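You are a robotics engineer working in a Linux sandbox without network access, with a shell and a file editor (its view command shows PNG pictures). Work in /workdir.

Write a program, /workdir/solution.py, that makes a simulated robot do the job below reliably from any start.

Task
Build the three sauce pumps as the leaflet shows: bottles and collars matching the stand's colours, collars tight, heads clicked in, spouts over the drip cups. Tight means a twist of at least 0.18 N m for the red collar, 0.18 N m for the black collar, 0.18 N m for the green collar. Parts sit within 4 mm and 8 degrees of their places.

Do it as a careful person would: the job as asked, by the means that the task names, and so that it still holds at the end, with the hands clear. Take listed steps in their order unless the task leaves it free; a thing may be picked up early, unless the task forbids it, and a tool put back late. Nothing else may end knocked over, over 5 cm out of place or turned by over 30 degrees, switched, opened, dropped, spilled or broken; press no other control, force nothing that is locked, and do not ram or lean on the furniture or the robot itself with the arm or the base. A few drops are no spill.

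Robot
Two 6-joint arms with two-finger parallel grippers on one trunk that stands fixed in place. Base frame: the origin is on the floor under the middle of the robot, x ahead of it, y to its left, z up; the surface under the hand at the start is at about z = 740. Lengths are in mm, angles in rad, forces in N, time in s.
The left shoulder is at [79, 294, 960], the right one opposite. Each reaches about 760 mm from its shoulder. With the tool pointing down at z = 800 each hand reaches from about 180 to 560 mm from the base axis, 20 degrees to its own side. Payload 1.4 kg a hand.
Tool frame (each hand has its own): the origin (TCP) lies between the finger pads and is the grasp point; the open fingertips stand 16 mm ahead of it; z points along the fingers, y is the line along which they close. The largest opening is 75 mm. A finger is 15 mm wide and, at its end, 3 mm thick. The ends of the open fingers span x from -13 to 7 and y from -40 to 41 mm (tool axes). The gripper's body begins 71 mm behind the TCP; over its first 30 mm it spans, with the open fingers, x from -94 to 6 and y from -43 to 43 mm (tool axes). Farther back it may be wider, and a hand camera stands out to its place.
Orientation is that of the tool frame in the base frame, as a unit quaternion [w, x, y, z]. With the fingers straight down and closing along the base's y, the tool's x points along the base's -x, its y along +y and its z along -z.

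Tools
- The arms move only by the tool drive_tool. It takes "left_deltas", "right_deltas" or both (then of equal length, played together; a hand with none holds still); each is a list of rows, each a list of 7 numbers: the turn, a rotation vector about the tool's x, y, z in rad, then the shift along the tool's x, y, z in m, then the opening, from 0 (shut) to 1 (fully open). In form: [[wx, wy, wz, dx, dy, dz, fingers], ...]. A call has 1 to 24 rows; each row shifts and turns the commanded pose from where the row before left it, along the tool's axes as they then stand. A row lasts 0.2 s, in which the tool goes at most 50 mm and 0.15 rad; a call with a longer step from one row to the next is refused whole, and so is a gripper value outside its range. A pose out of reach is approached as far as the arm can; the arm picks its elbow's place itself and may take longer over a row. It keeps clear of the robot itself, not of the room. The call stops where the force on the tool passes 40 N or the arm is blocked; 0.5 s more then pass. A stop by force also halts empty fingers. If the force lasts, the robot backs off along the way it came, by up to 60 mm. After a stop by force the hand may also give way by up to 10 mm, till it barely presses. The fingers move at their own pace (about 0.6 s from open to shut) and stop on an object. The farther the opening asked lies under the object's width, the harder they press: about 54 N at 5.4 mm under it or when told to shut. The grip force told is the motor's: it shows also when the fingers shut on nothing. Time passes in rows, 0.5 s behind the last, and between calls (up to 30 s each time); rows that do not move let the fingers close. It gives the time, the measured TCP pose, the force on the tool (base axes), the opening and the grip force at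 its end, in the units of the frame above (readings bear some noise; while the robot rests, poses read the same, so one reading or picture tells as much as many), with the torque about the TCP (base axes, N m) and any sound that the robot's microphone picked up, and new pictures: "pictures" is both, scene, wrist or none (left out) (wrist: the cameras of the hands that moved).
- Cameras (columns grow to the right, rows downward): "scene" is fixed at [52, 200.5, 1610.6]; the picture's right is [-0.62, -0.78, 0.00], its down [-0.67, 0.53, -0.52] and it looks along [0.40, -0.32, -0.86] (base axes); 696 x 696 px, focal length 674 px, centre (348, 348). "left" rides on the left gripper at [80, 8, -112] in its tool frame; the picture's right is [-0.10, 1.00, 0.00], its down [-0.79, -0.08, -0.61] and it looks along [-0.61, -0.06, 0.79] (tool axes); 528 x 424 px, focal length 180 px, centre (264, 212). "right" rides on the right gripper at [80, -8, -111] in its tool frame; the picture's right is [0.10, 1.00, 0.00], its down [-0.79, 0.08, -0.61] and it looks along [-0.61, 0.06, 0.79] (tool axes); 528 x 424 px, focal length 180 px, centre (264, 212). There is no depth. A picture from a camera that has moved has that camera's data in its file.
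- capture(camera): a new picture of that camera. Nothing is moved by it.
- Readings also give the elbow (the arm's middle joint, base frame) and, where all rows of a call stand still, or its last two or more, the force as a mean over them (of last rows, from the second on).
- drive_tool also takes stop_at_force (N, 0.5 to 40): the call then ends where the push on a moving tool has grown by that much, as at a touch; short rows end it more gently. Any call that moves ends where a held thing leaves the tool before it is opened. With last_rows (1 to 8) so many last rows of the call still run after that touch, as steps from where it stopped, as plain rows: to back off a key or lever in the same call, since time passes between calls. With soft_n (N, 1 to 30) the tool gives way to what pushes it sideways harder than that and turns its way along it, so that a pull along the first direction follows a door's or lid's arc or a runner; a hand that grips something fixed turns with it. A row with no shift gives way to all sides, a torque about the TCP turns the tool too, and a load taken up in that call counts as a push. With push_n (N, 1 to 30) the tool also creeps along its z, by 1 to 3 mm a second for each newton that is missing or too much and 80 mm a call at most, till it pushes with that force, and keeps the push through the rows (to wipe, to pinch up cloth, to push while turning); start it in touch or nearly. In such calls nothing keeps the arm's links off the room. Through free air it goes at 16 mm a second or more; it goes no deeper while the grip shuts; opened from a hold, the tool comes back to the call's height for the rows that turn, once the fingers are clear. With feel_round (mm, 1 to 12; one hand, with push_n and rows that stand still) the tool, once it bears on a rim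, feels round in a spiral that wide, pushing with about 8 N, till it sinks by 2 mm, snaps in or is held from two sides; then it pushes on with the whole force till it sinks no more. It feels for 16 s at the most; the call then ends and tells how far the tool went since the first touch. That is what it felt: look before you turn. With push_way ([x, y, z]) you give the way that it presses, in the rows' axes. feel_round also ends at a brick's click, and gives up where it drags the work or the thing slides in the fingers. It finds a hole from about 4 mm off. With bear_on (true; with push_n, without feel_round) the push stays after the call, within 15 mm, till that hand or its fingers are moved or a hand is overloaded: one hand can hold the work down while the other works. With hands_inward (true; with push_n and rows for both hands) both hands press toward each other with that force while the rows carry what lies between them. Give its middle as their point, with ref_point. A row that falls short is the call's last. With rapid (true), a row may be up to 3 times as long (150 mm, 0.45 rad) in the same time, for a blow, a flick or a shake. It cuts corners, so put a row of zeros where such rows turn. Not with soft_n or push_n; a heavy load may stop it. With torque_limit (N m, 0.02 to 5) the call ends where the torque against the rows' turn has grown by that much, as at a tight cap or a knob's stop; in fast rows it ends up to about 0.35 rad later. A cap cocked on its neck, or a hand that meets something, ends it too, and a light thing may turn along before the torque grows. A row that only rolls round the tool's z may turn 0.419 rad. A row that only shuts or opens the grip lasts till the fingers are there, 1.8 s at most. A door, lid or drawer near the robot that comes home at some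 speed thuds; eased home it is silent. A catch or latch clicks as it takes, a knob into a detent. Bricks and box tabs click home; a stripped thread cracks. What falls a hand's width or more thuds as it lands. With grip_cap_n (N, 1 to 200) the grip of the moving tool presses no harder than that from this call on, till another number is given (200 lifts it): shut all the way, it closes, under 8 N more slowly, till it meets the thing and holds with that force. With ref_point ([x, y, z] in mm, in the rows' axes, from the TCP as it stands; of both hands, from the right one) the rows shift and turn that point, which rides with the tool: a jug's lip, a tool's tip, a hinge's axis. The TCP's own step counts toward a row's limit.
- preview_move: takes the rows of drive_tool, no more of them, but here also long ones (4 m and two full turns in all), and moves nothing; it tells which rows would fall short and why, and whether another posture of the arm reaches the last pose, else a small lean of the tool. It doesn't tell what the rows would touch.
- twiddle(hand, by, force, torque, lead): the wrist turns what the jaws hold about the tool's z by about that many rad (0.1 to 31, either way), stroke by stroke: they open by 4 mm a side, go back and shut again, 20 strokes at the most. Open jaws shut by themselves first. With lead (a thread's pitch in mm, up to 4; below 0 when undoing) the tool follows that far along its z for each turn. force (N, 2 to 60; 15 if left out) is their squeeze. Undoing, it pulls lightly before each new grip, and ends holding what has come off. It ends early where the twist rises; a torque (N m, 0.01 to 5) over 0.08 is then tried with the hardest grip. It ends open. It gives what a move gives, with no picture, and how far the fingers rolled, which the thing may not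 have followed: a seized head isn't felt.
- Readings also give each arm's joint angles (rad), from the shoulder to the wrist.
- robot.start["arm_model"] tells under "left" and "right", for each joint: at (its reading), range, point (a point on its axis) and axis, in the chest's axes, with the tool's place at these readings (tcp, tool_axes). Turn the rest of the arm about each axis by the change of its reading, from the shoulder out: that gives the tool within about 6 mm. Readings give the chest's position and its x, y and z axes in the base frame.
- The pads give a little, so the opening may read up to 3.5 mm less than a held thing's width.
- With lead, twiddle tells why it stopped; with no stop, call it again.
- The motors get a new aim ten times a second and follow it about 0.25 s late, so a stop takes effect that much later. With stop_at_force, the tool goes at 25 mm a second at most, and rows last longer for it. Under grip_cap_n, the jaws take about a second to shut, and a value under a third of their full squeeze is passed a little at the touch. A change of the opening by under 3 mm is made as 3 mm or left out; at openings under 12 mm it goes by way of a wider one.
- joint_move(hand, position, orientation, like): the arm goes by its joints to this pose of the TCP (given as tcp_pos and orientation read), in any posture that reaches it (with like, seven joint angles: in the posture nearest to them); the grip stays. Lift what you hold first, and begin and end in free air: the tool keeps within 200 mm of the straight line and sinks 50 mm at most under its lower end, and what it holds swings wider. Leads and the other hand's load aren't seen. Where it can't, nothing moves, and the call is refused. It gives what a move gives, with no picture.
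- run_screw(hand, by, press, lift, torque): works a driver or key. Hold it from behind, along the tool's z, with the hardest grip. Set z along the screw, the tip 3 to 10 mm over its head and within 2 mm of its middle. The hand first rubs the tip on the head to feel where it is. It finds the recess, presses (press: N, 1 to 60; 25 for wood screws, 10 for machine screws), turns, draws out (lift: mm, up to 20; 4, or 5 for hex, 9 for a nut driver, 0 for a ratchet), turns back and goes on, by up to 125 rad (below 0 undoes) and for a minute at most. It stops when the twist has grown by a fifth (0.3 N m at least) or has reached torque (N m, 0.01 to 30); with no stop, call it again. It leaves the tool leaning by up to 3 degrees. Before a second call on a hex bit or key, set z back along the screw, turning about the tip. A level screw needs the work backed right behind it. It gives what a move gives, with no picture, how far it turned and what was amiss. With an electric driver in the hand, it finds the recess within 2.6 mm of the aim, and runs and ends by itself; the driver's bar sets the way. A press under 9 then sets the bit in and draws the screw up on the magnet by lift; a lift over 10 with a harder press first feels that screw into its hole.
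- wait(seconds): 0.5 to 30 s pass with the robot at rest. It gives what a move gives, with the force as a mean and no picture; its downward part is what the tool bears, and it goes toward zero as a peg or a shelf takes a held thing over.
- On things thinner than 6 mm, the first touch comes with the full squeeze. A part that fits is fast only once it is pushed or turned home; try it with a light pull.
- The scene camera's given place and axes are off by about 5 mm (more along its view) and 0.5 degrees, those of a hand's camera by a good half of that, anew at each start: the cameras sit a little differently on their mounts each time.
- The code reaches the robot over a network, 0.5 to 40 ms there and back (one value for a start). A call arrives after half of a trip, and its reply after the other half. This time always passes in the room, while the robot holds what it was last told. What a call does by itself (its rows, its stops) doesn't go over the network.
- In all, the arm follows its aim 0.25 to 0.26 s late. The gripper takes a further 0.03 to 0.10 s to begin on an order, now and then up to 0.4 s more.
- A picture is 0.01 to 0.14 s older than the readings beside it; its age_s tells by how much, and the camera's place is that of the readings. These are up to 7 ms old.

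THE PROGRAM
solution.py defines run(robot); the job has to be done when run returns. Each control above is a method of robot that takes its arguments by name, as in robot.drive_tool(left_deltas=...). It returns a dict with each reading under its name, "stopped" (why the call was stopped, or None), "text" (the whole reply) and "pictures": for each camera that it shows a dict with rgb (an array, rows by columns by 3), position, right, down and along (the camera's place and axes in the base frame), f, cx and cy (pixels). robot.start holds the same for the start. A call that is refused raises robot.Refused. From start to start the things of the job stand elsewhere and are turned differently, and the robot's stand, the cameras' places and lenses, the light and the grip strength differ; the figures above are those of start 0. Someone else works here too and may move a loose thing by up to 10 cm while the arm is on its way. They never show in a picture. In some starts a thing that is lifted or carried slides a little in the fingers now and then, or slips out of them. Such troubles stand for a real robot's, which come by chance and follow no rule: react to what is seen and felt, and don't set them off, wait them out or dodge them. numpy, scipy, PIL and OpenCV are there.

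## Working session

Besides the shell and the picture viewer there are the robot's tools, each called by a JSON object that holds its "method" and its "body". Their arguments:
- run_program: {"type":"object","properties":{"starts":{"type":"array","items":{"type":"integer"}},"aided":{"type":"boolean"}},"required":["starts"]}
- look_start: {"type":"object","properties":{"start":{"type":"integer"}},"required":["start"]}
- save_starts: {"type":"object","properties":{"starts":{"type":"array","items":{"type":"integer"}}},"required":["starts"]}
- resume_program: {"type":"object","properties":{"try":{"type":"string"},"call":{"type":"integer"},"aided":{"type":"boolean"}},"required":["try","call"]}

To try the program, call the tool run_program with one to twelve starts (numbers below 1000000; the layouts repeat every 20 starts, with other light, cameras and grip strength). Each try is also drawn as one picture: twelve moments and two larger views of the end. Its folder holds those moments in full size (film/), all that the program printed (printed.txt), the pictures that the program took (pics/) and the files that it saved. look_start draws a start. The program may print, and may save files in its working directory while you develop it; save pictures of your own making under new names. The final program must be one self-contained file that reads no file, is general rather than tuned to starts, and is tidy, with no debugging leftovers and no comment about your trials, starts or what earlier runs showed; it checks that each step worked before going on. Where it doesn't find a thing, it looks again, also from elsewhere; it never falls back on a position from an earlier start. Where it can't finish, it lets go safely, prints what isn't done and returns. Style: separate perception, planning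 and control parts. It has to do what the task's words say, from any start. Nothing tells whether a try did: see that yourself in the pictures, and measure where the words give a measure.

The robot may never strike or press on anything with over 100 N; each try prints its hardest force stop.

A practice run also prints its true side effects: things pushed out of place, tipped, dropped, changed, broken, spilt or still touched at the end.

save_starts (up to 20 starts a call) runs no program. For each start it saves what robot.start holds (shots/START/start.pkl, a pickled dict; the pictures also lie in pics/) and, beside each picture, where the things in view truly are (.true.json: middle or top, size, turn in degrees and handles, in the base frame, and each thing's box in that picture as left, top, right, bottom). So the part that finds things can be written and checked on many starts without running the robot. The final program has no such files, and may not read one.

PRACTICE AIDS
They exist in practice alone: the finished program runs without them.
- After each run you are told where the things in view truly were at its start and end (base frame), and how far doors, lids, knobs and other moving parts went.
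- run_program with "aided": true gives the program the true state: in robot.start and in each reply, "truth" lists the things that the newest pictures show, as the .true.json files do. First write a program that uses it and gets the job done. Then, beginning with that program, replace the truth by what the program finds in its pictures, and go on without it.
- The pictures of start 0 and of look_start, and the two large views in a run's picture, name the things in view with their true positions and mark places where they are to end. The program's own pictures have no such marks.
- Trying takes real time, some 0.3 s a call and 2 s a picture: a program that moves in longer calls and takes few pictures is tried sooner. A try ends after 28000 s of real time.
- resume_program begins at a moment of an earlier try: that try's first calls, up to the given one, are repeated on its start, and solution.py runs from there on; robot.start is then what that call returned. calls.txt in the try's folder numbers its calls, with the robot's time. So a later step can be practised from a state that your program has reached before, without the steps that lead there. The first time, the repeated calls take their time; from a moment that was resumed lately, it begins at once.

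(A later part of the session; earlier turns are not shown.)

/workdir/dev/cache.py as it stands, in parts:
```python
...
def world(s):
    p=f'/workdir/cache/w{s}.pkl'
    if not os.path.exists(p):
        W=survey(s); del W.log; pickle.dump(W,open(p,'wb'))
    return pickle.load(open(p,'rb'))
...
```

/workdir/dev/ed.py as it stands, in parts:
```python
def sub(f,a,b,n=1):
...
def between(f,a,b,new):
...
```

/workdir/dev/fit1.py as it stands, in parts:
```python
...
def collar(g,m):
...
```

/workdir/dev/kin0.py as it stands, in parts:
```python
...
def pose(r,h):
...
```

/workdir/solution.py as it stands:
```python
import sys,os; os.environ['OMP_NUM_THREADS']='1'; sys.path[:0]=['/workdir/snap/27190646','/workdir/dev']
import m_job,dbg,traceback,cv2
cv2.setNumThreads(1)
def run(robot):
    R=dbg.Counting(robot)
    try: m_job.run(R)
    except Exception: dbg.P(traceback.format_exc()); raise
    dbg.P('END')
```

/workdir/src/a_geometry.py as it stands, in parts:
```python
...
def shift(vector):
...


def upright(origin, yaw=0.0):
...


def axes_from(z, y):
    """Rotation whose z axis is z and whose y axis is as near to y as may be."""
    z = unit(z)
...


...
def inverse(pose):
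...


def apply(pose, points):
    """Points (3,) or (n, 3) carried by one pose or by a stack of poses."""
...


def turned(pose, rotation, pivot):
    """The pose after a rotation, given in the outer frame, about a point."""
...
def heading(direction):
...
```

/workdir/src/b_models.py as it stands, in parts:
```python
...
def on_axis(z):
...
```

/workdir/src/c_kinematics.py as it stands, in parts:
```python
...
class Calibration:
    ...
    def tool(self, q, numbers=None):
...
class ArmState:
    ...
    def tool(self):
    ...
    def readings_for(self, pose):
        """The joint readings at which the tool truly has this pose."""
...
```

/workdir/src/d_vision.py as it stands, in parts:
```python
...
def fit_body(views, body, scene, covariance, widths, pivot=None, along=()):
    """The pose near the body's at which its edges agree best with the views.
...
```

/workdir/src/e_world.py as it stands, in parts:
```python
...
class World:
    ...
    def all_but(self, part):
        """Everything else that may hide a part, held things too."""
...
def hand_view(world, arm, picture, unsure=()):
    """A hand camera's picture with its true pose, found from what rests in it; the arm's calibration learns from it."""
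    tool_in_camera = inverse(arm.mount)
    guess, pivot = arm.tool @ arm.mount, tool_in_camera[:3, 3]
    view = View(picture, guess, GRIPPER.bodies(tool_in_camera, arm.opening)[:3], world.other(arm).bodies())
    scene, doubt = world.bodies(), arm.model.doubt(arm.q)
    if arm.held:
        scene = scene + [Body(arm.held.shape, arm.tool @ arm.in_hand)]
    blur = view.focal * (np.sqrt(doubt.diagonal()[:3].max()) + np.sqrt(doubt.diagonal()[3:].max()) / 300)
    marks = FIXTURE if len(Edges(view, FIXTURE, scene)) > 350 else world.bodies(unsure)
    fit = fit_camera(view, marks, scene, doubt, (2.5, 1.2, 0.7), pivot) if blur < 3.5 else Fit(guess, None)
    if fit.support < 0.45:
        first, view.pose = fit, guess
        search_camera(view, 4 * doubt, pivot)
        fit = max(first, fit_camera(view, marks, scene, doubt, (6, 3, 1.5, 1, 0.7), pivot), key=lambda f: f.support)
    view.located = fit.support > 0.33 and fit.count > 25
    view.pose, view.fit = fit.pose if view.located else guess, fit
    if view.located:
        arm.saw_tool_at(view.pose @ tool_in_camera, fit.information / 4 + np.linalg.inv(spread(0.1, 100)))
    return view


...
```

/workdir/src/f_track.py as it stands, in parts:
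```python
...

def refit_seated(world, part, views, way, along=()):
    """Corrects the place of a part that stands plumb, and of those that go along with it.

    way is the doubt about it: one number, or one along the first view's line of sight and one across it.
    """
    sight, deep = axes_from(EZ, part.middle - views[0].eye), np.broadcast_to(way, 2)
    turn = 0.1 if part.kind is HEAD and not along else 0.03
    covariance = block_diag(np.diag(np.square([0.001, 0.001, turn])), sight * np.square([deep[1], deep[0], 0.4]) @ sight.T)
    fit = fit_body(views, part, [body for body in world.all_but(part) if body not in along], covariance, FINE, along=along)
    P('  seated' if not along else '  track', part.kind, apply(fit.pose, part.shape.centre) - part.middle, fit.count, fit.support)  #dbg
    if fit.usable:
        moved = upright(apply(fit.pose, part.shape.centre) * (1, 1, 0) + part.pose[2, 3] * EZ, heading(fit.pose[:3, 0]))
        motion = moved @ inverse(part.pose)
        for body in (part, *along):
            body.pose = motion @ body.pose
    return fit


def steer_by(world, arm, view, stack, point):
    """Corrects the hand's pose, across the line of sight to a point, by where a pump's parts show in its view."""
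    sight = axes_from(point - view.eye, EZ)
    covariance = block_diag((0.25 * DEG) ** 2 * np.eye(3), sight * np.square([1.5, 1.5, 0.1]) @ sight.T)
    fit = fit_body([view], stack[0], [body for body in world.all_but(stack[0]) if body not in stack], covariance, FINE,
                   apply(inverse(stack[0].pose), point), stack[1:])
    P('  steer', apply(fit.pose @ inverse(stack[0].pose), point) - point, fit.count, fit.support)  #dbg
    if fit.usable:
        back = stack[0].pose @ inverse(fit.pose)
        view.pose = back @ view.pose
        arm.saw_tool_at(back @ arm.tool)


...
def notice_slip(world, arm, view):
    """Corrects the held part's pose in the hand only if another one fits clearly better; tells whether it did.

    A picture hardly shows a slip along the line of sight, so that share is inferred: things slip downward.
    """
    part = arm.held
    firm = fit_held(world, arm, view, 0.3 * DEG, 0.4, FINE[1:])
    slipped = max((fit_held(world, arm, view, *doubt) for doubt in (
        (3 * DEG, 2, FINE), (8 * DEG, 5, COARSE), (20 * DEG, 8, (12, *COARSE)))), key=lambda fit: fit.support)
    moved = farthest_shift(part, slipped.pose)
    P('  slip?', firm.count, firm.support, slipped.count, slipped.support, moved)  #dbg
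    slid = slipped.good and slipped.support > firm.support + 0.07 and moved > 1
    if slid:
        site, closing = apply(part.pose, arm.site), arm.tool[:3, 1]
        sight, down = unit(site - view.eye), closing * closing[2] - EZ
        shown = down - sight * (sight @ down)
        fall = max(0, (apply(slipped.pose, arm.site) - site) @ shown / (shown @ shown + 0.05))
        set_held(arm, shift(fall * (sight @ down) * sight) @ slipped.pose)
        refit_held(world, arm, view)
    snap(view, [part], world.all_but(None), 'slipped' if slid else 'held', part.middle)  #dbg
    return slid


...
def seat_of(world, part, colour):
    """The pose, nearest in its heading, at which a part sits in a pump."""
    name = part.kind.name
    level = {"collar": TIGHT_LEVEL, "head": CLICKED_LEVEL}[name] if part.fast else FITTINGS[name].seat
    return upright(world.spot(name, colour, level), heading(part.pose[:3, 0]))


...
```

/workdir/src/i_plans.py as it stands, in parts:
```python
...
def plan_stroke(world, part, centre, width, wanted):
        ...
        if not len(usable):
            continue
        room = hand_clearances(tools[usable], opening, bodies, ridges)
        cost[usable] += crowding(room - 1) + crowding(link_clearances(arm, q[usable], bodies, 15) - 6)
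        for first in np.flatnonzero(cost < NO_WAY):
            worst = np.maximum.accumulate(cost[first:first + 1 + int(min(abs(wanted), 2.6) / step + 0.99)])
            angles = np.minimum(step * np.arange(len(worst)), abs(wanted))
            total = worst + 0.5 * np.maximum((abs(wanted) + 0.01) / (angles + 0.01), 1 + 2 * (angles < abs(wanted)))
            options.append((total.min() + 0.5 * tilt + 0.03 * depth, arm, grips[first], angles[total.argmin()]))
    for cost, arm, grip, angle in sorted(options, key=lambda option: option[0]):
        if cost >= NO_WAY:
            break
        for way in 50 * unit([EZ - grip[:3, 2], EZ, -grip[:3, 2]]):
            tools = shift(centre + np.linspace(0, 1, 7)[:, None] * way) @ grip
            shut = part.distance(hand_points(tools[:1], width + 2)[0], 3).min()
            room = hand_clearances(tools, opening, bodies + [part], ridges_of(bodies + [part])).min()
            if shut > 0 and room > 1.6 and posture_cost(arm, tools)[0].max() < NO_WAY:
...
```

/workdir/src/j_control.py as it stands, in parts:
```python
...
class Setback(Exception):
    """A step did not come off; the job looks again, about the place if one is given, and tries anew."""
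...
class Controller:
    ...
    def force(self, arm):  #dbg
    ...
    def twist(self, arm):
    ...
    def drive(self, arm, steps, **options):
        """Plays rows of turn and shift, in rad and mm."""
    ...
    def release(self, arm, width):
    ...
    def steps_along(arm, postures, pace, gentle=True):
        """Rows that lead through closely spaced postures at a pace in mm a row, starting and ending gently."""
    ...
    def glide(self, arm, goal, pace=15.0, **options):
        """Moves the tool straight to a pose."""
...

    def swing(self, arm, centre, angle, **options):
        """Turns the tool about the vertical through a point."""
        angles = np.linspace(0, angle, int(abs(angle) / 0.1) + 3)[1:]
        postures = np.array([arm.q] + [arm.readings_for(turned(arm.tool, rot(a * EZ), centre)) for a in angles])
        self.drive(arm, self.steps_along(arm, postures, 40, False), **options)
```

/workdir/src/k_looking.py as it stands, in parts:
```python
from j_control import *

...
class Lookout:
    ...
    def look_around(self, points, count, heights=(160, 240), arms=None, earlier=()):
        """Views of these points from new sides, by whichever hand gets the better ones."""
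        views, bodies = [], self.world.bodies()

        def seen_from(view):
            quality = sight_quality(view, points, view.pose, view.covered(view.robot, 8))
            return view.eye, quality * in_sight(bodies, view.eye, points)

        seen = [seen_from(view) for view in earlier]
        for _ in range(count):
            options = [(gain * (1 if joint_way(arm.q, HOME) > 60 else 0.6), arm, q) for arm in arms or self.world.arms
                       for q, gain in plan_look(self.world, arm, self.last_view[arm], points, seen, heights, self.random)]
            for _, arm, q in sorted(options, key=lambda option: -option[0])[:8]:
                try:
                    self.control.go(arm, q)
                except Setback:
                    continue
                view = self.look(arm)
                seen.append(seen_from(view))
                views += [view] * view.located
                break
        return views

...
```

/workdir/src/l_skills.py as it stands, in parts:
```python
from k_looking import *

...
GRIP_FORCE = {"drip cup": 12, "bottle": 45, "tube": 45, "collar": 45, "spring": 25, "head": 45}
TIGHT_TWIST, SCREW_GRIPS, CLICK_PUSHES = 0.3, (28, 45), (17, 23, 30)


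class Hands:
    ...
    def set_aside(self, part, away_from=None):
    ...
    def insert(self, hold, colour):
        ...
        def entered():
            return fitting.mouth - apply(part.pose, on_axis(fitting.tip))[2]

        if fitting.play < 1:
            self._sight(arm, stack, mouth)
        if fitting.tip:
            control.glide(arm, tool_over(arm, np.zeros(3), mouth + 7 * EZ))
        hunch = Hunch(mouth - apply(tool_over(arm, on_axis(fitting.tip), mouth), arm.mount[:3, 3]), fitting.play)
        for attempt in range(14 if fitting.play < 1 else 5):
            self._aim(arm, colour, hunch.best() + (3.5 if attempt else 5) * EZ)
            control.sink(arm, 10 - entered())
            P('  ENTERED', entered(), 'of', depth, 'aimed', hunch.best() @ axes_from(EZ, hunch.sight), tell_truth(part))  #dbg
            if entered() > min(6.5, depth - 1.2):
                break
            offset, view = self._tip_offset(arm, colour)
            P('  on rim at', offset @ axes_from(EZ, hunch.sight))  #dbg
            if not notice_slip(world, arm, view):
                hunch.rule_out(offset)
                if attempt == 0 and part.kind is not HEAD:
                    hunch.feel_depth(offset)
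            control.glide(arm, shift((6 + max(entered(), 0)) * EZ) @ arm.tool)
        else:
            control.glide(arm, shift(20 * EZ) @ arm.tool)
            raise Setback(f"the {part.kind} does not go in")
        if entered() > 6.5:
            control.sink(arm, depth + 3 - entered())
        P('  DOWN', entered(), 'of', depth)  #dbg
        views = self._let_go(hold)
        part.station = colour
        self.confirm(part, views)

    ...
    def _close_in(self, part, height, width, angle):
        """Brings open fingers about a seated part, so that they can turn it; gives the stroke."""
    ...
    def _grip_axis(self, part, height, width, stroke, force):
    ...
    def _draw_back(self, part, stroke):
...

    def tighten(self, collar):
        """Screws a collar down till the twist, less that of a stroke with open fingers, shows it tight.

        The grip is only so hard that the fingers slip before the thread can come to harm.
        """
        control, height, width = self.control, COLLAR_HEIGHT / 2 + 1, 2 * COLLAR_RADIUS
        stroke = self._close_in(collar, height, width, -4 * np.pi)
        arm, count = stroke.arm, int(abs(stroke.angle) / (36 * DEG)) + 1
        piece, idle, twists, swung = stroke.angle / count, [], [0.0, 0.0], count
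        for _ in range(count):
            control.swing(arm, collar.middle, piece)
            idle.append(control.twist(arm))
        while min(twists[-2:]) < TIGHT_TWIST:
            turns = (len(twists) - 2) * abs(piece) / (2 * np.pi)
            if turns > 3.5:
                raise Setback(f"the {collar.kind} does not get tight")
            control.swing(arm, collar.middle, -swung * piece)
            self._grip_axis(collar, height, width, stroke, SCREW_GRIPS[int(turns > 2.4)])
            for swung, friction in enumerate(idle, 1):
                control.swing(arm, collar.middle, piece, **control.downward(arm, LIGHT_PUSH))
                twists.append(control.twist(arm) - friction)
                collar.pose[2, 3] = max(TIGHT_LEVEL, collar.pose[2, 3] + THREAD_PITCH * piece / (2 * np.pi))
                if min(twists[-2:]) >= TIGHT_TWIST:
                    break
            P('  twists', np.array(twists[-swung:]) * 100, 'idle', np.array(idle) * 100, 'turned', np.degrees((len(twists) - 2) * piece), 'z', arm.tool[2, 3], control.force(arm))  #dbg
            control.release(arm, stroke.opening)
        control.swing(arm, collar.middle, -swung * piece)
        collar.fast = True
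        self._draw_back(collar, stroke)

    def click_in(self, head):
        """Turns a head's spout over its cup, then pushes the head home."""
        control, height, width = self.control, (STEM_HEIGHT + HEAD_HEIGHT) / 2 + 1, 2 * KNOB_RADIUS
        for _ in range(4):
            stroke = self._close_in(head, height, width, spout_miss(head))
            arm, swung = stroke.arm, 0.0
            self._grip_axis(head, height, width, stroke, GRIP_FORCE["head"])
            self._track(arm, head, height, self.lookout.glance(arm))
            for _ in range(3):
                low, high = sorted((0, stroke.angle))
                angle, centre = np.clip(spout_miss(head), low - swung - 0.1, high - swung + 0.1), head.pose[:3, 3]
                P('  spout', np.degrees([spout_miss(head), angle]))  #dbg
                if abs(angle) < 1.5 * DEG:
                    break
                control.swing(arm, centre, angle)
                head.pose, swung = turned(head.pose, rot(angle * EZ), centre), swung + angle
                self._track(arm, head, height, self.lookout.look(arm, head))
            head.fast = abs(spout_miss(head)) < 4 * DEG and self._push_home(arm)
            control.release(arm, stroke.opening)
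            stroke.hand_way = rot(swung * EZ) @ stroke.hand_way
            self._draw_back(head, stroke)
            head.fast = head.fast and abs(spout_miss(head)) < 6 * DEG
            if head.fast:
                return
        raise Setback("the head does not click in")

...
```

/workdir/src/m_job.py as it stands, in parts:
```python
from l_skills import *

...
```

```bash
cd /workdir; grep -hE "twists|STROKE|SETBACK|BOARD" runs/034_start12/out.txt | cut -c1-200; awk '$1>=660 && $1<=715' runs/034_start12/replies.txt | cut -c1-260
```

```text
[ 415   520s cpu  71] STROKE right [-720. -150.   20.]
[ 434   552s cpu  71]   twists [0. 6. 2. 1. 5.] idle [6. 5. 5. 6. 5.] turned -150.0 z 115.59 [-6.1 -1.5  4.7]
[ 446   570s cpu  72]   twists [1. 1. 6. 5. 6.] idle [6. 5. 5. 6. 5.] turned -300.0 z 113.35 [-0.8  1.4  3.7]
[ 458   588s cpu  72]   twists [2. 3. 5. 0. 5.] idle [6. 5. 5. 6. 5.] turned -450.0 z 113.04 [-10.7  -2.3   4.6]
[ 470   606s cpu  72]   twists [ 5.  3. -1. 22. 27.] idle [6. 5. 5. 6. 5.] turned -600.0 z 110.59 [-6.8 -4.5  3.2]
[ 479   621s cpu  72] SETBACK stopped in row 5 (right hand): the held thing left the tool; the commanded pose is now the measured one [ 76.51 -75.34 114.16]
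[ 495   646s cpu  74] STROKE right [-720. -150.   20.]
[ 511   674s cpu  75]   twists [47. 45.] idle [3. 6. 6. 4. 7.] turned -60.0 z 111.33 [5.2 0.7 5.3]
[ 554   726s cpu  78] STROKE right [-720. -150.   40.]
[ 574   760s cpu  79]   twists [ 4.  0.  8. -4.  4.] idle [ 6.  8.  6. 10.  2.] turned -150.0 z 116.52 [-8.5 -4.5  2.5]
[ 586   778s cpu  79]   twists [ 7.  5.  5. -3.  6.] idle [ 6.  8.  6. 10.  2.] turned -300.0 z 114.4 [-8.2 -4.6  2.7]
[ 598   796s cpu  79]   twists [ 0.  0. -8. -2.  7.] idle [ 6.  8.  6. 10.  2.] turned -450.0 z 111.47 [-8.  -4.4  2.6]
[ 610   814s cpu  79]   twists [ 7. -1.  1. 32. 50.] idle [ 6.  8.  6. 10.  2.] turned -600.0 z 109.23 [-8.5 -7.9  1.9]
[ 648   852s cpu  82] STROKE left [-720. -120.   70.]
[ 667   886s cpu  82]   twists [ 5. 10. -2.  2.] idle [6. 3. 9. 5.] turned -120.0 z 111.04 [-5.4  3.5  8.4]
[ 678   902s cpu  82]   twists [ 6. 14.  4.  4.] idle [6. 3. 9. 5.] turned -240.0 z 105.61 [2.9 0.2 7.7]
[ 689   919s cpu  83]   twists [  7.   4. -10.   1.] idle [6. 3. 9. 5.] turned -360.0 z 97.9 [ -3.7 -14.4   8.1]
[ 700   935s cpu  83]   twists [ 2. 35. -1. 11.] idle [6. 3. 9. 5.] turned -480.0 z 100.03 [-3.4 -0.7 10.3]
[ 707   946s cpu  83] SETBACK the fingers have missed the red collar [ 56.22  80.11 110.  ]
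[ 712   951s cpu  83] BOARD MOVED [ 0.   -0.   -0.98 22.8  -7.64  0.  ] 0.01 0.64
[ 725   982s cpu  85] STROKE right [-720. -100.   40.]
[ 740  1006s cpu  85]   twists [16. 23. 12.] idle [ 7.  8. -2.] turned -100.0 z 111.87 [-1.8 -5.   6.3]
[ 750  1020s cpu  85] SETBACK stopped in row 5 (right hand): the held thing left the tool; the commanded pose is now the measured one [ 83.69  68.44 117.78]
661 drive_tool {} | left joints allow a turn about the tool's z of: [0.698, -1.047]
662 drive_tool {'grip_cap_n': 28} | left joints allow a turn about the tool's z of: [0.698, -1.047]
663 drive_tool {} | left joints allow a turn about the tool's z of: [0.698, -1.047]
664 drive_tool {'push_n': 3.0, 'push_way': [0.9387706431966889, 0.004813791178992018, 0.34450908099288213]} | left joints allow a turn about the tool's z of: [2.443, -1.745]
665 drive_tool {'push_n': 3.0, 'push_way': [0.9533718653780894, 0.008901353763730406, 0.30166679002945473]} | left joints allow a turn about the tool's z of: [2.094, -1.92]
666 drive_tool {'push_n': 3.0, 'push_way': [0.9658563344222738, 0.021908660039688697, 0.25815025057441665]} | left joints allow a turn about the tool's z of: [1.92, -2.094]
667 drive_tool {'push_n': 3.0, 'push_way': [0.965832912963405, 0.021196802028829256, 0.2582972702534308]} | left joints allow a turn about the tool's z of: [1.396, -2.793]
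668 drive_tool {} | left joints allow a turn about the tool's z of: [1.396, -2.793]
669 drive_tool {} | left joints allow a turn about the tool's z of: [1.396, -2.793]
670 drive_tool {} | left joints allow a turn about the tool's z of: [0.698, -1.047]
672 drive_tool {} | left joints allow a turn about the tool's z of: [0.524, -1.047]
673 drive_tool {'grip_cap_n': 28} | left joints allow a turn about the tool's z of: [0.524, -1.047]
674 drive_tool {} | left joints allow a turn about the tool's z of: [0.524, -1.047]
675 drive_tool {'push_n': 3.0, 'push_way': [0.934450006058052, -0.010628068204503838, 0.3559357109708812]} | left joints allow a turn about the tool's z of: [2.443, -1.745]
676 drive_tool {'push_n': 3.0, 'push_way': [0.9497408725832706, -0.006904453850148765, 0.31296102546770654]} | left joints allow a turn about the tool's z of: [2.094, -1.92]
677 drive_tool {'push_n': 3.0, 'push_way': [0.964004484231149, 0.011964749425860469, 0.265616639451321]} | left joints allow a turn about the tool's z of: [1.92, -2.094]
678 drive_tool {'push_n': 3.0, 'push_way': [0.9617577042246586, 0.0028685737779958497, 0.2738866364921716]} | left joints allow a turn about the tool's z of: [1.396, -2.793]
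679 drive_tool {} | left joints allow a turn about the tool's z of: [1.396, -2.793]
680 drive_tool {} | left joints allow a turn about the tool's z of: [1.396, -2.793]
681 drive_tool {} | left joints allow a turn about the tool's z of: [0.698, -1.222]
683 drive_tool {} | left joints allow a turn about the tool's z of: [0.524, -1.047]
684 drive_tool {'grip_cap_n': 28} | left joints allow a turn about the tool's z of: [0.524, -1.047]
685 drive_tool {} | left joints allow a turn about the tool's z of: [0.524, -1.047]
686 drive_tool {'push_n': 3.0, 'push_way': [0.9434253097636449, -0.03502193295485138, 0.32973041884162846]} | left joints allow a turn about the tool's z of: [2.269, -1.745]
687 drive_tool {'push_n': 3.0, 'push_way': [0.9531589902873667, -0.0035576145549611163, 0.3024488099051563]} | left joints allow a turn about the tool's z of: [2.094, -1.92]
688 drive_tool {'push_n': 3.0, 'push_way': [0.9615028057682841, -0.01165254383027072, 0.2745479424836403]} | left joints allow a turn about the tool's z of: [1.745, -2.269]
689 drive_tool {'push_n': 3.0, 'push_way': [0.9658572663564204, -0.04592901226088523, 0.2549711098521598]} | left joints allow a turn about the tool's z of: [1.396, -2.793]
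690 drive_tool {} | left joints allow a turn about the tool's z of: [1.396, -2.793]
691 drive_tool {} | left joints allow a turn about the tool's z of: [1.396, -2.793]
692 drive_tool {} | left joints allow a turn about the tool's z of: [0.175, -1.047]
694 drive_tool {} | left joints allow a turn about the tool's z of: [0.524, -1.047]
695 drive_tool {'grip_cap_n': 28} | left joints allow a turn about the tool's z of: [0.524, -1.047]
696 drive_tool {} | left joints allow a turn about the tool's z of: [0.524, -1.047]
697 drive_tool {'push_n': 3.0, 'push_way': [0.921570409668383, 0.05715509838245984, 0.3839808260220024]} | left joints allow a turn about the tool's z of: [2.443, -1.571]
698 drive_tool {'push_n': 3.0, 'push_way': [0.9240680754804865, 0.06413251133846647, 0.37680925262951137]} | left joints allow a turn about the tool's z of: [2.094, -1.92]
699 drive_tool {'push_n': 3.0, 'push_way': [0.9269043022391367, 0.029541706215351918, 0.3741332678130414]} | left joints allow a turn about the tool's z of: [1.745, -2.269]
700 drive_tool {'push_n': 3.0, 'push_way': [0.92016483295469, -0.0075939033888127085, 0.3914575491988734]} | left joints allow a turn about the tool's z of: [1.222, -0.524]
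701 drive_tool {} | left joints allow a turn about the tool's z of: [1.222, -0.524]
702 drive_tool {} | left joints allow a turn about the tool's z of: [1.222, -0.524]
703 drive_tool {} | left joints allow a turn about the tool's z of: [0.349, -1.047]
705 drive_tool {} | left joints allow a turn about the tool's z of: [0.524, -1.047]
706 drive_tool {'grip_cap_n': 28} | left joints allow a turn about the tool's z of: [0.524, -1.047]
707 drive_tool {} | left joints allow a turn about the tool's z of: [0.524, -1.047]
708 drive_tool {} | left joints allow a turn about the tool's z of: [0.524, -1.047]
709 drive_tool {} | left joints allow a turn about the tool's z of: [0.524, -1.047]
710 drive_tool {} | left joints allow a turn about the tool's z of: [0.175, -1.047]
711 drive_tool {} | left joints allow a turn about the tool's z of: [0.349, -1.047]
713 drive_tool {} | left joints allow a turn about the tool's z of: [0.698, -0.524]
714 drive_tool {} | left joints allow a turn about the tool's z of: [0.349, -0.524]
```

```bash
cd /workdir; PYTHONPATH=$PYTHONPATH:/workdir/dev python - <<'E'
from ed import *
sub('k_looking','                views += [view] * view.located\n','                if view.located:\n                    views.append(view)\n')
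between('f_track','def refit_seated','def steer_by','''def refit_seated(world, part, views, way, along=()):
    """Corrects the place of a part that stands plumb, and of those that go along with it.

    way is the doubt about it: one number, or one along the first view's line of sight and one across it.
    """
    centre = on_axis(part.shape.centre[2])
    sight, deep = axes_from(EZ, apply(part.pose, centre) - views[0].eye), np.broadcast_to(way, 2)
    turn = 0.1 if part.kind is HEAD and not along else 0.03
    covariance = block_diag(np.diag(np.square([0.001, 0.001, turn])), sight * np.square([deep[1], deep[0], 0.4]) @ sight.T)
    fit = fit_body(views, part, [body for body in world.all_but(part) if body not in along], covariance, FINE, centre, along)
    P('  seated' if not along else '  track', part.kind, apply(fit.pose, centre) - apply(part.pose, centre), fit.count, fit.support)  #dbg
    if fit.usable:
        moved = upright(apply(fit.pose, centre) * (1, 1, 0) + part.pose[2, 3] * EZ, heading(fit.pose[:3, 0]))
        motion = moved @ inverse(part.pose)
        for body in (part, *along):
            body.pose = motion @ body.pose
    return fit


''')
sub('f_track','slid = slipped.good and slipped.support > firm.support + 0.07 and moved > 1','slid = slipped.good and slipped.support > firm.support + max(0.07, 5.5 / slipped.count) and moved > 1')
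sub('f_track','''    name = part.kind.name
    level = {"collar": TIGHT_LEVEL, "head": CLICKED_LEVEL}[name] if part.fast else FITTINGS[name].seat
''','''    name = part.kind.name
    lowest = {"collar": TIGHT_LEVEL, "head": CLICKED_LEVEL}.get(name, FITTINGS[name].seat)
    level = lowest if part.fast else np.clip(part.pose[2, 3], lowest, FITTINGS[name].seat)
''')
sub('j_control','''    def swing(self, arm, centre, angle, **options):
        """Turns the tool about the vertical through a point."""
        angles = np.linspace(0, angle, int(abs(angle) / 0.1) + 3)[1:]
        postures = np.array([arm.q] + [arm.readings_for(turned(arm.tool, rot(a * EZ), centre)) for a in angles])
        self.drive(arm, self.steps_along(arm, postures, 40, False), **options)
''','''    def swing(self, arm, centre, angle, rise=0.0):
        """Turns the tool about the vertical through a point, and lets it rise or sink meanwhile."""
        shares = np.linspace(0, 1, int(abs(angle) / 0.1) + 3)[1:]
        poses = [shift(t * rise * EZ) @ turned(arm.tool, rot(t * angle * EZ), centre) for t in shares]
        self.drive(arm, self.steps_along(arm, np.array([arm.q, *map(arm.readings_for, poses)]), 40, False))
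''')
between('l_skills','    def tighten','    def click_in','''    def tighten(self, collar):
        """Screws a collar down till the twist, less that of a stroke with open fingers, shows it tight."""
        control, height, width = self.control, COLLAR_HEIGHT / 2 + 1, 2 * COLLAR_RADIUS
        stroke = self._close_in(collar, height, width, -4 * np.pi)
        arm, count = stroke.arm, int(abs(stroke.angle) / (26 * DEG)) + 1
        piece, idle, twists, swung = stroke.angle / count, [], [0.0], count
        lead = THREAD_PITCH * piece / (2 * np.pi)
        for _ in range(count):
            control.swing(arm, collar.middle, piece)
            idle.append(control.twist(arm))
        while not shows_tight(twists):
            if len(twists) * abs(piece) > 7 * np.pi:
                raise Setback(f"the {collar.kind} does not get tight")
            control.swing(arm, collar.middle, -swung * piece)
            self._grip_axis(collar, height, width, stroke, GRIP_FORCE["collar"])
            for swung, friction in enumerate(idle, 1):
                control.swing(arm, collar.middle, piece, lead - BEAR_DOWN * (swung == 1))
                twists.append(control.twist(arm) - friction)
                collar.pose[2, 3] = max(TIGHT_LEVEL, collar.pose[2, 3] + lead)
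                if shows_tight(twists):
                    control.swing(arm, collar.middle, -0.25 * piece, BEAR_DOWN)
                    break
            P('  twists', np.array(twists[-swung:]) * 100, 'idle', np.array(idle) * 100, 'turned', np.degrees((len(twists) - 1) * piece), 'off', arm.tool[:3, 3] - apply(collar.pose, on_axis(height)), control.force(arm), arm.opening)  #dbg
            control.release(arm, stroke.opening)
        control.swing(arm, collar.middle, -(swung - 1) * piece)
        collar.fast = True
        self._draw_back(collar, stroke)

''')
sub('l_skills','''TIGHT_TWIST, SCREW_GRIPS, CLICK_PUSHES = 0.3, (28, 45), (17, 23, 30)
''','''TIGHT_TWIST, BEAR_DOWN, CLICK_PUSHES = 0.3, 2.5, (17, 23, 30)


def shows_tight(twists):
    """Whether the last twists, read step by step, lie surely above what the task asks for."""
    return twists[-1] >= 1.7 * TIGHT_TWIST or min(twists[-2:]) >= TIGHT_TWIST
''')
sub('l_skills','for attempt in range(14 if fitting.play < 1 else 5):','for attempt in range(9 if fitting.play < 1 else 5):')
sub('l_skills','''            control.glide(arm, shift(20 * EZ) @ arm.tool)
            raise''','''            control.glide(arm, shift(20 * EZ) @ arm.tool)
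            self.set_aside(part)
            raise''')
sub('i_plans','options.append((total.min() + 0.5 * tilt + 0.03 * depth,','options.append((total.min() + 0.5 * tilt + 6 * max(tilt - 45 * DEG, 0) + 0.03 * depth,')
E
cat dev/ed.py; ls runs/034_start2/cp runs/034_start12/cp | tr '\n' ' '; grep TASK runs/034_start12/out.txt | tail -8; grep TASK runs/034_start2/out.txt | tail -22 | head -14
```

```text
def sub(f,a,b,n=1):
    p='/workdir/src/'+f; t=open(p).read(); assert t.count(a)>=1,(f,a); open(p,'w').write(t.replace(a,b) if n==0 else t.replace(a,b,n))
def between(f,a,b,new):
    "replace from the start of a up to (not including) b; b=None: to the end"
    p='/workdir/src/'+f; t=open(p).read(); i=t.index(a); j=len(t) if b is None else t.index(b,i+1); open(p,'w').write(t[:i]+new+t[j:])
runs/034_start12/cp: 127.pkl 152.pkl 207.pkl 242.pkl 268.pkl 294.pkl 322.pkl 352.pkl 380.pkl 415.pkl 495.pkl 517.pkl 554.pkl 616.pkl 63.pkl 648.pkl 725.pkl 88.pkl  runs/034_start2/cp: 1006.pkl 101.pkl 1032.pkl 1052.pkl 1077.pkl 120.pkl 145.pkl 172.pkl 199.pkl 225.pkl 252.pkl 281.pkl 296.pkl 337.pkl 381.pkl 443.pkl 478.pkl 51.pkl 540.pkl 575.pkl 640.pkl 691.pkl 732.pkl 76.pkl 766.pkl 819.pkl 848.pkl 901.pkl 926.pkl 988.pkl [ 380   487s cpu  68] TASK collar green place
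[ 415   520s cpu  71] TASK collar green fasten
[ 495   646s cpu  74] TASK collar green fasten
[ 517   679s cpu  75] TASK collar black place
[ 554   726s cpu  78] TASK collar black fasten
[ 616   822s cpu  80] TASK collar red place
[ 648   852s cpu  82] TASK collar red fasten
[ 725   982s cpu  84] TASK collar red fasten
[ 252   345s cpu  54] TASK tube black place
[ 281   384s cpu  56] TASK tube green place
[ 296   407s cpu  64] TASK tube green place
[ 337   457s cpu  70] TASK collar green place
[ 381   495s cpu  73] TASK collar green fasten
[ 443   589s cpu  75] TASK collar black place
[ 478   622s cpu  78] TASK collar black fasten
[ 540   716s cpu  80] TASK collar red place
[ 575   750s cpu  82] TASK collar red fasten
[ 640   849s cpu  83] TASK spring red place
[ 691   903s cpu  87] TASK spring black place
[ 732   954s cpu  92] TASK spring green place
[ 766   987s cpu  96] TASK head red place
[ 819  1061s cpu 102] TASK head red fastenTraceback (most recent call last):
  File "<stdin>", line 2, in <module>
  File "/workdir/dev/ed.py", line 2, in sub
    p='/workdir/src/'+f; t=open(p).read(); assert t.count(a)>=1,(f,a); open(p,'w').write(t.replace(a,b) if n==0 else t.replace(a,b,n))
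                           ~~~~^^^
FileNotFoundError: [Errno 2] No such file or directory: '/workdir/src/k_looking'
```

```bash
cd /workdir; cat > dev/ed.py <<'E'
def _p(f): return '/workdir/src/'+f+('' if f.endswith('.py') else '.py')
def sub(f,a,b,n=1):
    p=_p(f); t=open(p).read(); assert t.count(a)>=1,(f,a); open(p,'w').write(t.replace(a,b) if n==0 else t.replace(a,b,n))
def between(f,a,b,new):
    "replace from the start of a up to (not including) b; b=None: to the end"
    p=_p(f); t=open(p).read(); i=t.index(a); j=len(t) if b is None else t.index(b,i+1); open(p,'w').write(t[:i]+new+t[j:])
E
cat > dev/e <<'E'
#!/bin/bash
cat > /tmp/last_edit.py; cd /workdir; (echo 'from ed import *'; cat /tmp/last_edit.py) | PYTHONPATH=$PYTHONPATH:/workdir/dev python -
E
chmod +x dev/e; dev/e <<'E'
sub('k_looking','                views += [view] * view.located\n','                if view.located:\n                    views.append(view)\n')
between('f_track','def refit_seated','def steer_by','''def refit_seated(world, part, views, way, along=()):
    """Corrects the place of a part that stands plumb, and of those that go along with it.

    way is the doubt about it: one number, or one along the first view's line of sight and one across it.
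    """
    centre = on_axis(part.shape.centre[2])
    sight, deep = axes_from(EZ, apply(part.pose, centre) - views[0].eye), np.broadcast_to(way, 2)
    turn = 0.1 if part.kind is HEAD and not along else 0.03
    covariance = block_diag(np.diag(np.square([0.001, 0.001, turn])), sight * np.square([deep[1], deep[0], 0.4]) @ sight.T)
    fit = fit_body(views, part, [body for body in world.all_but(part) if body not in along], covariance, FINE, centre, along)
    P('  seated' if not along else '  track', part.kind, apply(fit.pose, centre) - apply(part.pose, centre), fit.count, fit.support)  #dbg
    if fit.usable:
        moved = upright(apply(fit.pose, centre) * (1, 1, 0) + part.pose[2, 3] * EZ, heading(fit.pose[:3, 0]))
        motion = moved @ inverse(part.pose)
        for body in (part, *along):
            body.pose = motion @ body.pose
    return fit


''')
sub('f_track','slipped.support > firm.support + 0.07 and moved > 1','slipped.support > firm.support + max(0.07, 5.5 / slipped.count) and moved > 1')
sub('f_track','''    level = {"collar": TIGHT_LEVEL, "head": CLICKED_LEVEL}[name] if part.fast else FITTINGS[name].seat
''','''    lowest = {"collar": TIGHT_LEVEL, "head": CLICKED_LEVEL}.get(name, FITTINGS[name].seat)
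    level = lowest if part.fast else np.clip(part.pose[2, 3], lowest, FITTINGS[name].seat)
''')
between('j_control','    def swing(',None,'''    def swing(self, arm, centre, angle, rise=0.0):
        """Turns the tool about the vertical through a point, and lets it rise or sink meanwhile."""
        shares = np.linspace(0, 1, int(abs(angle) / 0.1) + 3)[1:]
        poses = [shift(t * rise * EZ) @ turned(arm.tool, rot(t * angle * EZ), centre) for t in shares]
        self.drive(arm, self.steps_along(arm, np.array([arm.q, *map(arm.readings_for, poses)]), 40, False))
''')
between('l_skills','    def tighten','    def click_in','''    def tighten(self, collar):
        """Screws a collar down till the twist, less that of a stroke with open fingers, shows it tight."""
        control, height, width = self.control, COLLAR_HEIGHT / 2 + 1, 2 * COLLAR_RADIUS
        stroke = self._close_in(collar, height, width, -4 * np.pi)
        arm, count = stroke.arm, int(abs(stroke.angle) / (26 * DEG)) + 1
        piece, idle, twists, swung = stroke.angle / count, [], [0.0], count
        lead = THREAD_PITCH * piece / (2 * np.pi)
        for _ in range(count):
            control.swing(arm, collar.middle, piece)
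            idle.append(control.twist(arm))
        while not shows_tight(twists):
            if len(twists) * abs(piece) > 7 * np.pi:
                raise Setback(f"the {collar.kind} does not get tight")
            control.swing(arm, collar.middle, -swung * piece)
            self._grip_axis(collar, height, width, stroke, GRIP_FORCE["collar"])
            for swung, friction in enumerate(idle, 1):
                control.swing(arm, collar.middle, piece, lead - BEAR_DOWN * (swung == 1))
                twists.append(control.twist(arm) - friction)
                collar.pose[2, 3] = max(TIGHT_LEVEL, collar.pose[2, 3] + lead)
                if shows_tight(twists):
                    control.swing(arm, collar.middle, -0.25 * piece, BEAR_DOWN)
                    break
            P('  twists', np.array(twists[-swung:]) * 100, 'idle', np.array(idle) * 100, 'turned', np.degrees((len(twists) - 1) * piece), 'off', arm.tool[:3, 3] - apply(collar.pose, on_axis(height)), control.force(arm), arm.opening)  #dbg
            control.release(arm, stroke.opening)
        control.swing(arm, collar.middle, -(swung - 1) * piece)
        collar.fast = True
        self._draw_back(collar, stroke)

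''')
sub('l_skills','''TIGHT_TWIST, SCREW_GRIPS, CLICK_PUSHES = 0.3, (28, 45), (17, 23, 30)
''','''TIGHT_TWIST, BEAR_DOWN, CLICK_PUSHES = 0.3, 2.5, (17, 23, 30)


def shows_tight(twists):
    """Whether the last twists, read step by step, lie surely above what the task asks for."""
    return twists[-1] >= 1.7 * TIGHT_TWIST or min(twists[-2:]) >= TIGHT_TWIST
''')
sub('l_skills','range(14 if fitting.play < 1 else 5)','range(9 if fitting.play < 1 else 5)')
sub('l_skills','''            control.glide(arm, shift(20 * EZ) @ arm.tool)
            raise''','''            control.glide(arm, shift(20 * EZ) @ arm.tool)
            self.set_aside(part)
            raise''')
sub('i_plans','total.min() + 0.5 * tilt + 0.03 * depth,','total.min() + 0.5 * tilt + 6 * max(tilt - 45 * DEG, 0) + 0.03 * depth,')
E
python dev/mk.py resume 034_start2 766
```

```text
(no output)
```

{"method": "resume_program", "body": {"try": "034_start2", "call": 766, "aided": true}}

```text
start 2: the program ran to its end; ended at 1246 s after 230 calls; force stops 0; side effects: none; picture: runs/035_start2/film.png
truly, at the start (base frame, mm): red bottle middle [466.0, 60.0, 802.0], turned 14.0 degrees; pump tube middle [524.0, -357.0, 761.0], turned 112.0 degrees; spring middle [481.0, -297.0, 768.0], turned -173.0 degrees; drip cup middle [275.0, -116.0, 758.0], turned -102.0 degrees; black bottle middle [579.0, -11.0, 802.0], turned 94.0 degrees; pump tube middle [312.0, -391.0, 762.0], turned 28.0 degrees; spring middle [565.0, -246.0, 768.0], turned -33.0 degrees; drip cup middle [295.0, -22.0, 760.0], turned -147.0 degrees; green bottle middle [547.0, 108.0, 802.0], turned 175.0 degrees; pump tube middle [565.0, -450.0, 816.0], turned -90.0 degrees; spring middle [368.0, -535.0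, 758.0], turned 135.0 degrees; drip cup middle [263.0, 63.0, 755.0], turned 157.0 degrees; red collar middle [380.0, 40.0, 758.0], turned -90.0 degrees; pump head middle [400.0, -330.0, 760.0], turned -96.0 degrees; black collar middle [317.0, 164.0, 758.0], turned 12.0 degrees; pump head middle [316.0, -237.0, 760.0], turned 91.0 degrees
truly, at the end (base frame, mm): red bottle middle [495.0, -60.0, 810.0], turned -2.0 degrees; pump tube middle [496.0, -220.0, 828.0], turned 145.0 degrees; spring middle [496.0, -140.0, 882.0], turned 37.0 degrees; drip cup middle [429.0, -140.0, 768.0], turned 31.0 degrees; black bottle middle [495.0, -140.0, 810.0], turned 178.0 degrees; pump tube middle [495.0, -60.0, 828.0], turned 67.0 degrees; spring middle [496.0, -220.0, 882.0], turned 26.0 degrees; green bottle middle [496.0, -219.0, 810.0], turned 90.0 degrees; pump tube middle [495.0, -140.0, 828.0], turned 74.0 degrees; spring middle [495.0, -60.0, 882.0], turned 174.0 degrees; drip cup middle [429.0, -220.0, 768.0], turned -81.0 degrees; red collar middle [495.0, -60.0, 858.0], turned -151.0 degrees; pump head middle [466.0, -220.0, 897.0], turned -91.0 degrees; black collar middle [495.0, -140.0, 858.0], turned 146.0 degrees; pump head middle [470.0, -75.0, 897.0], turned -57.0 degrees; green collar middle [496.0, -220.0, 858.0], turned 18.0 degrees
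All three pumps are built.
```

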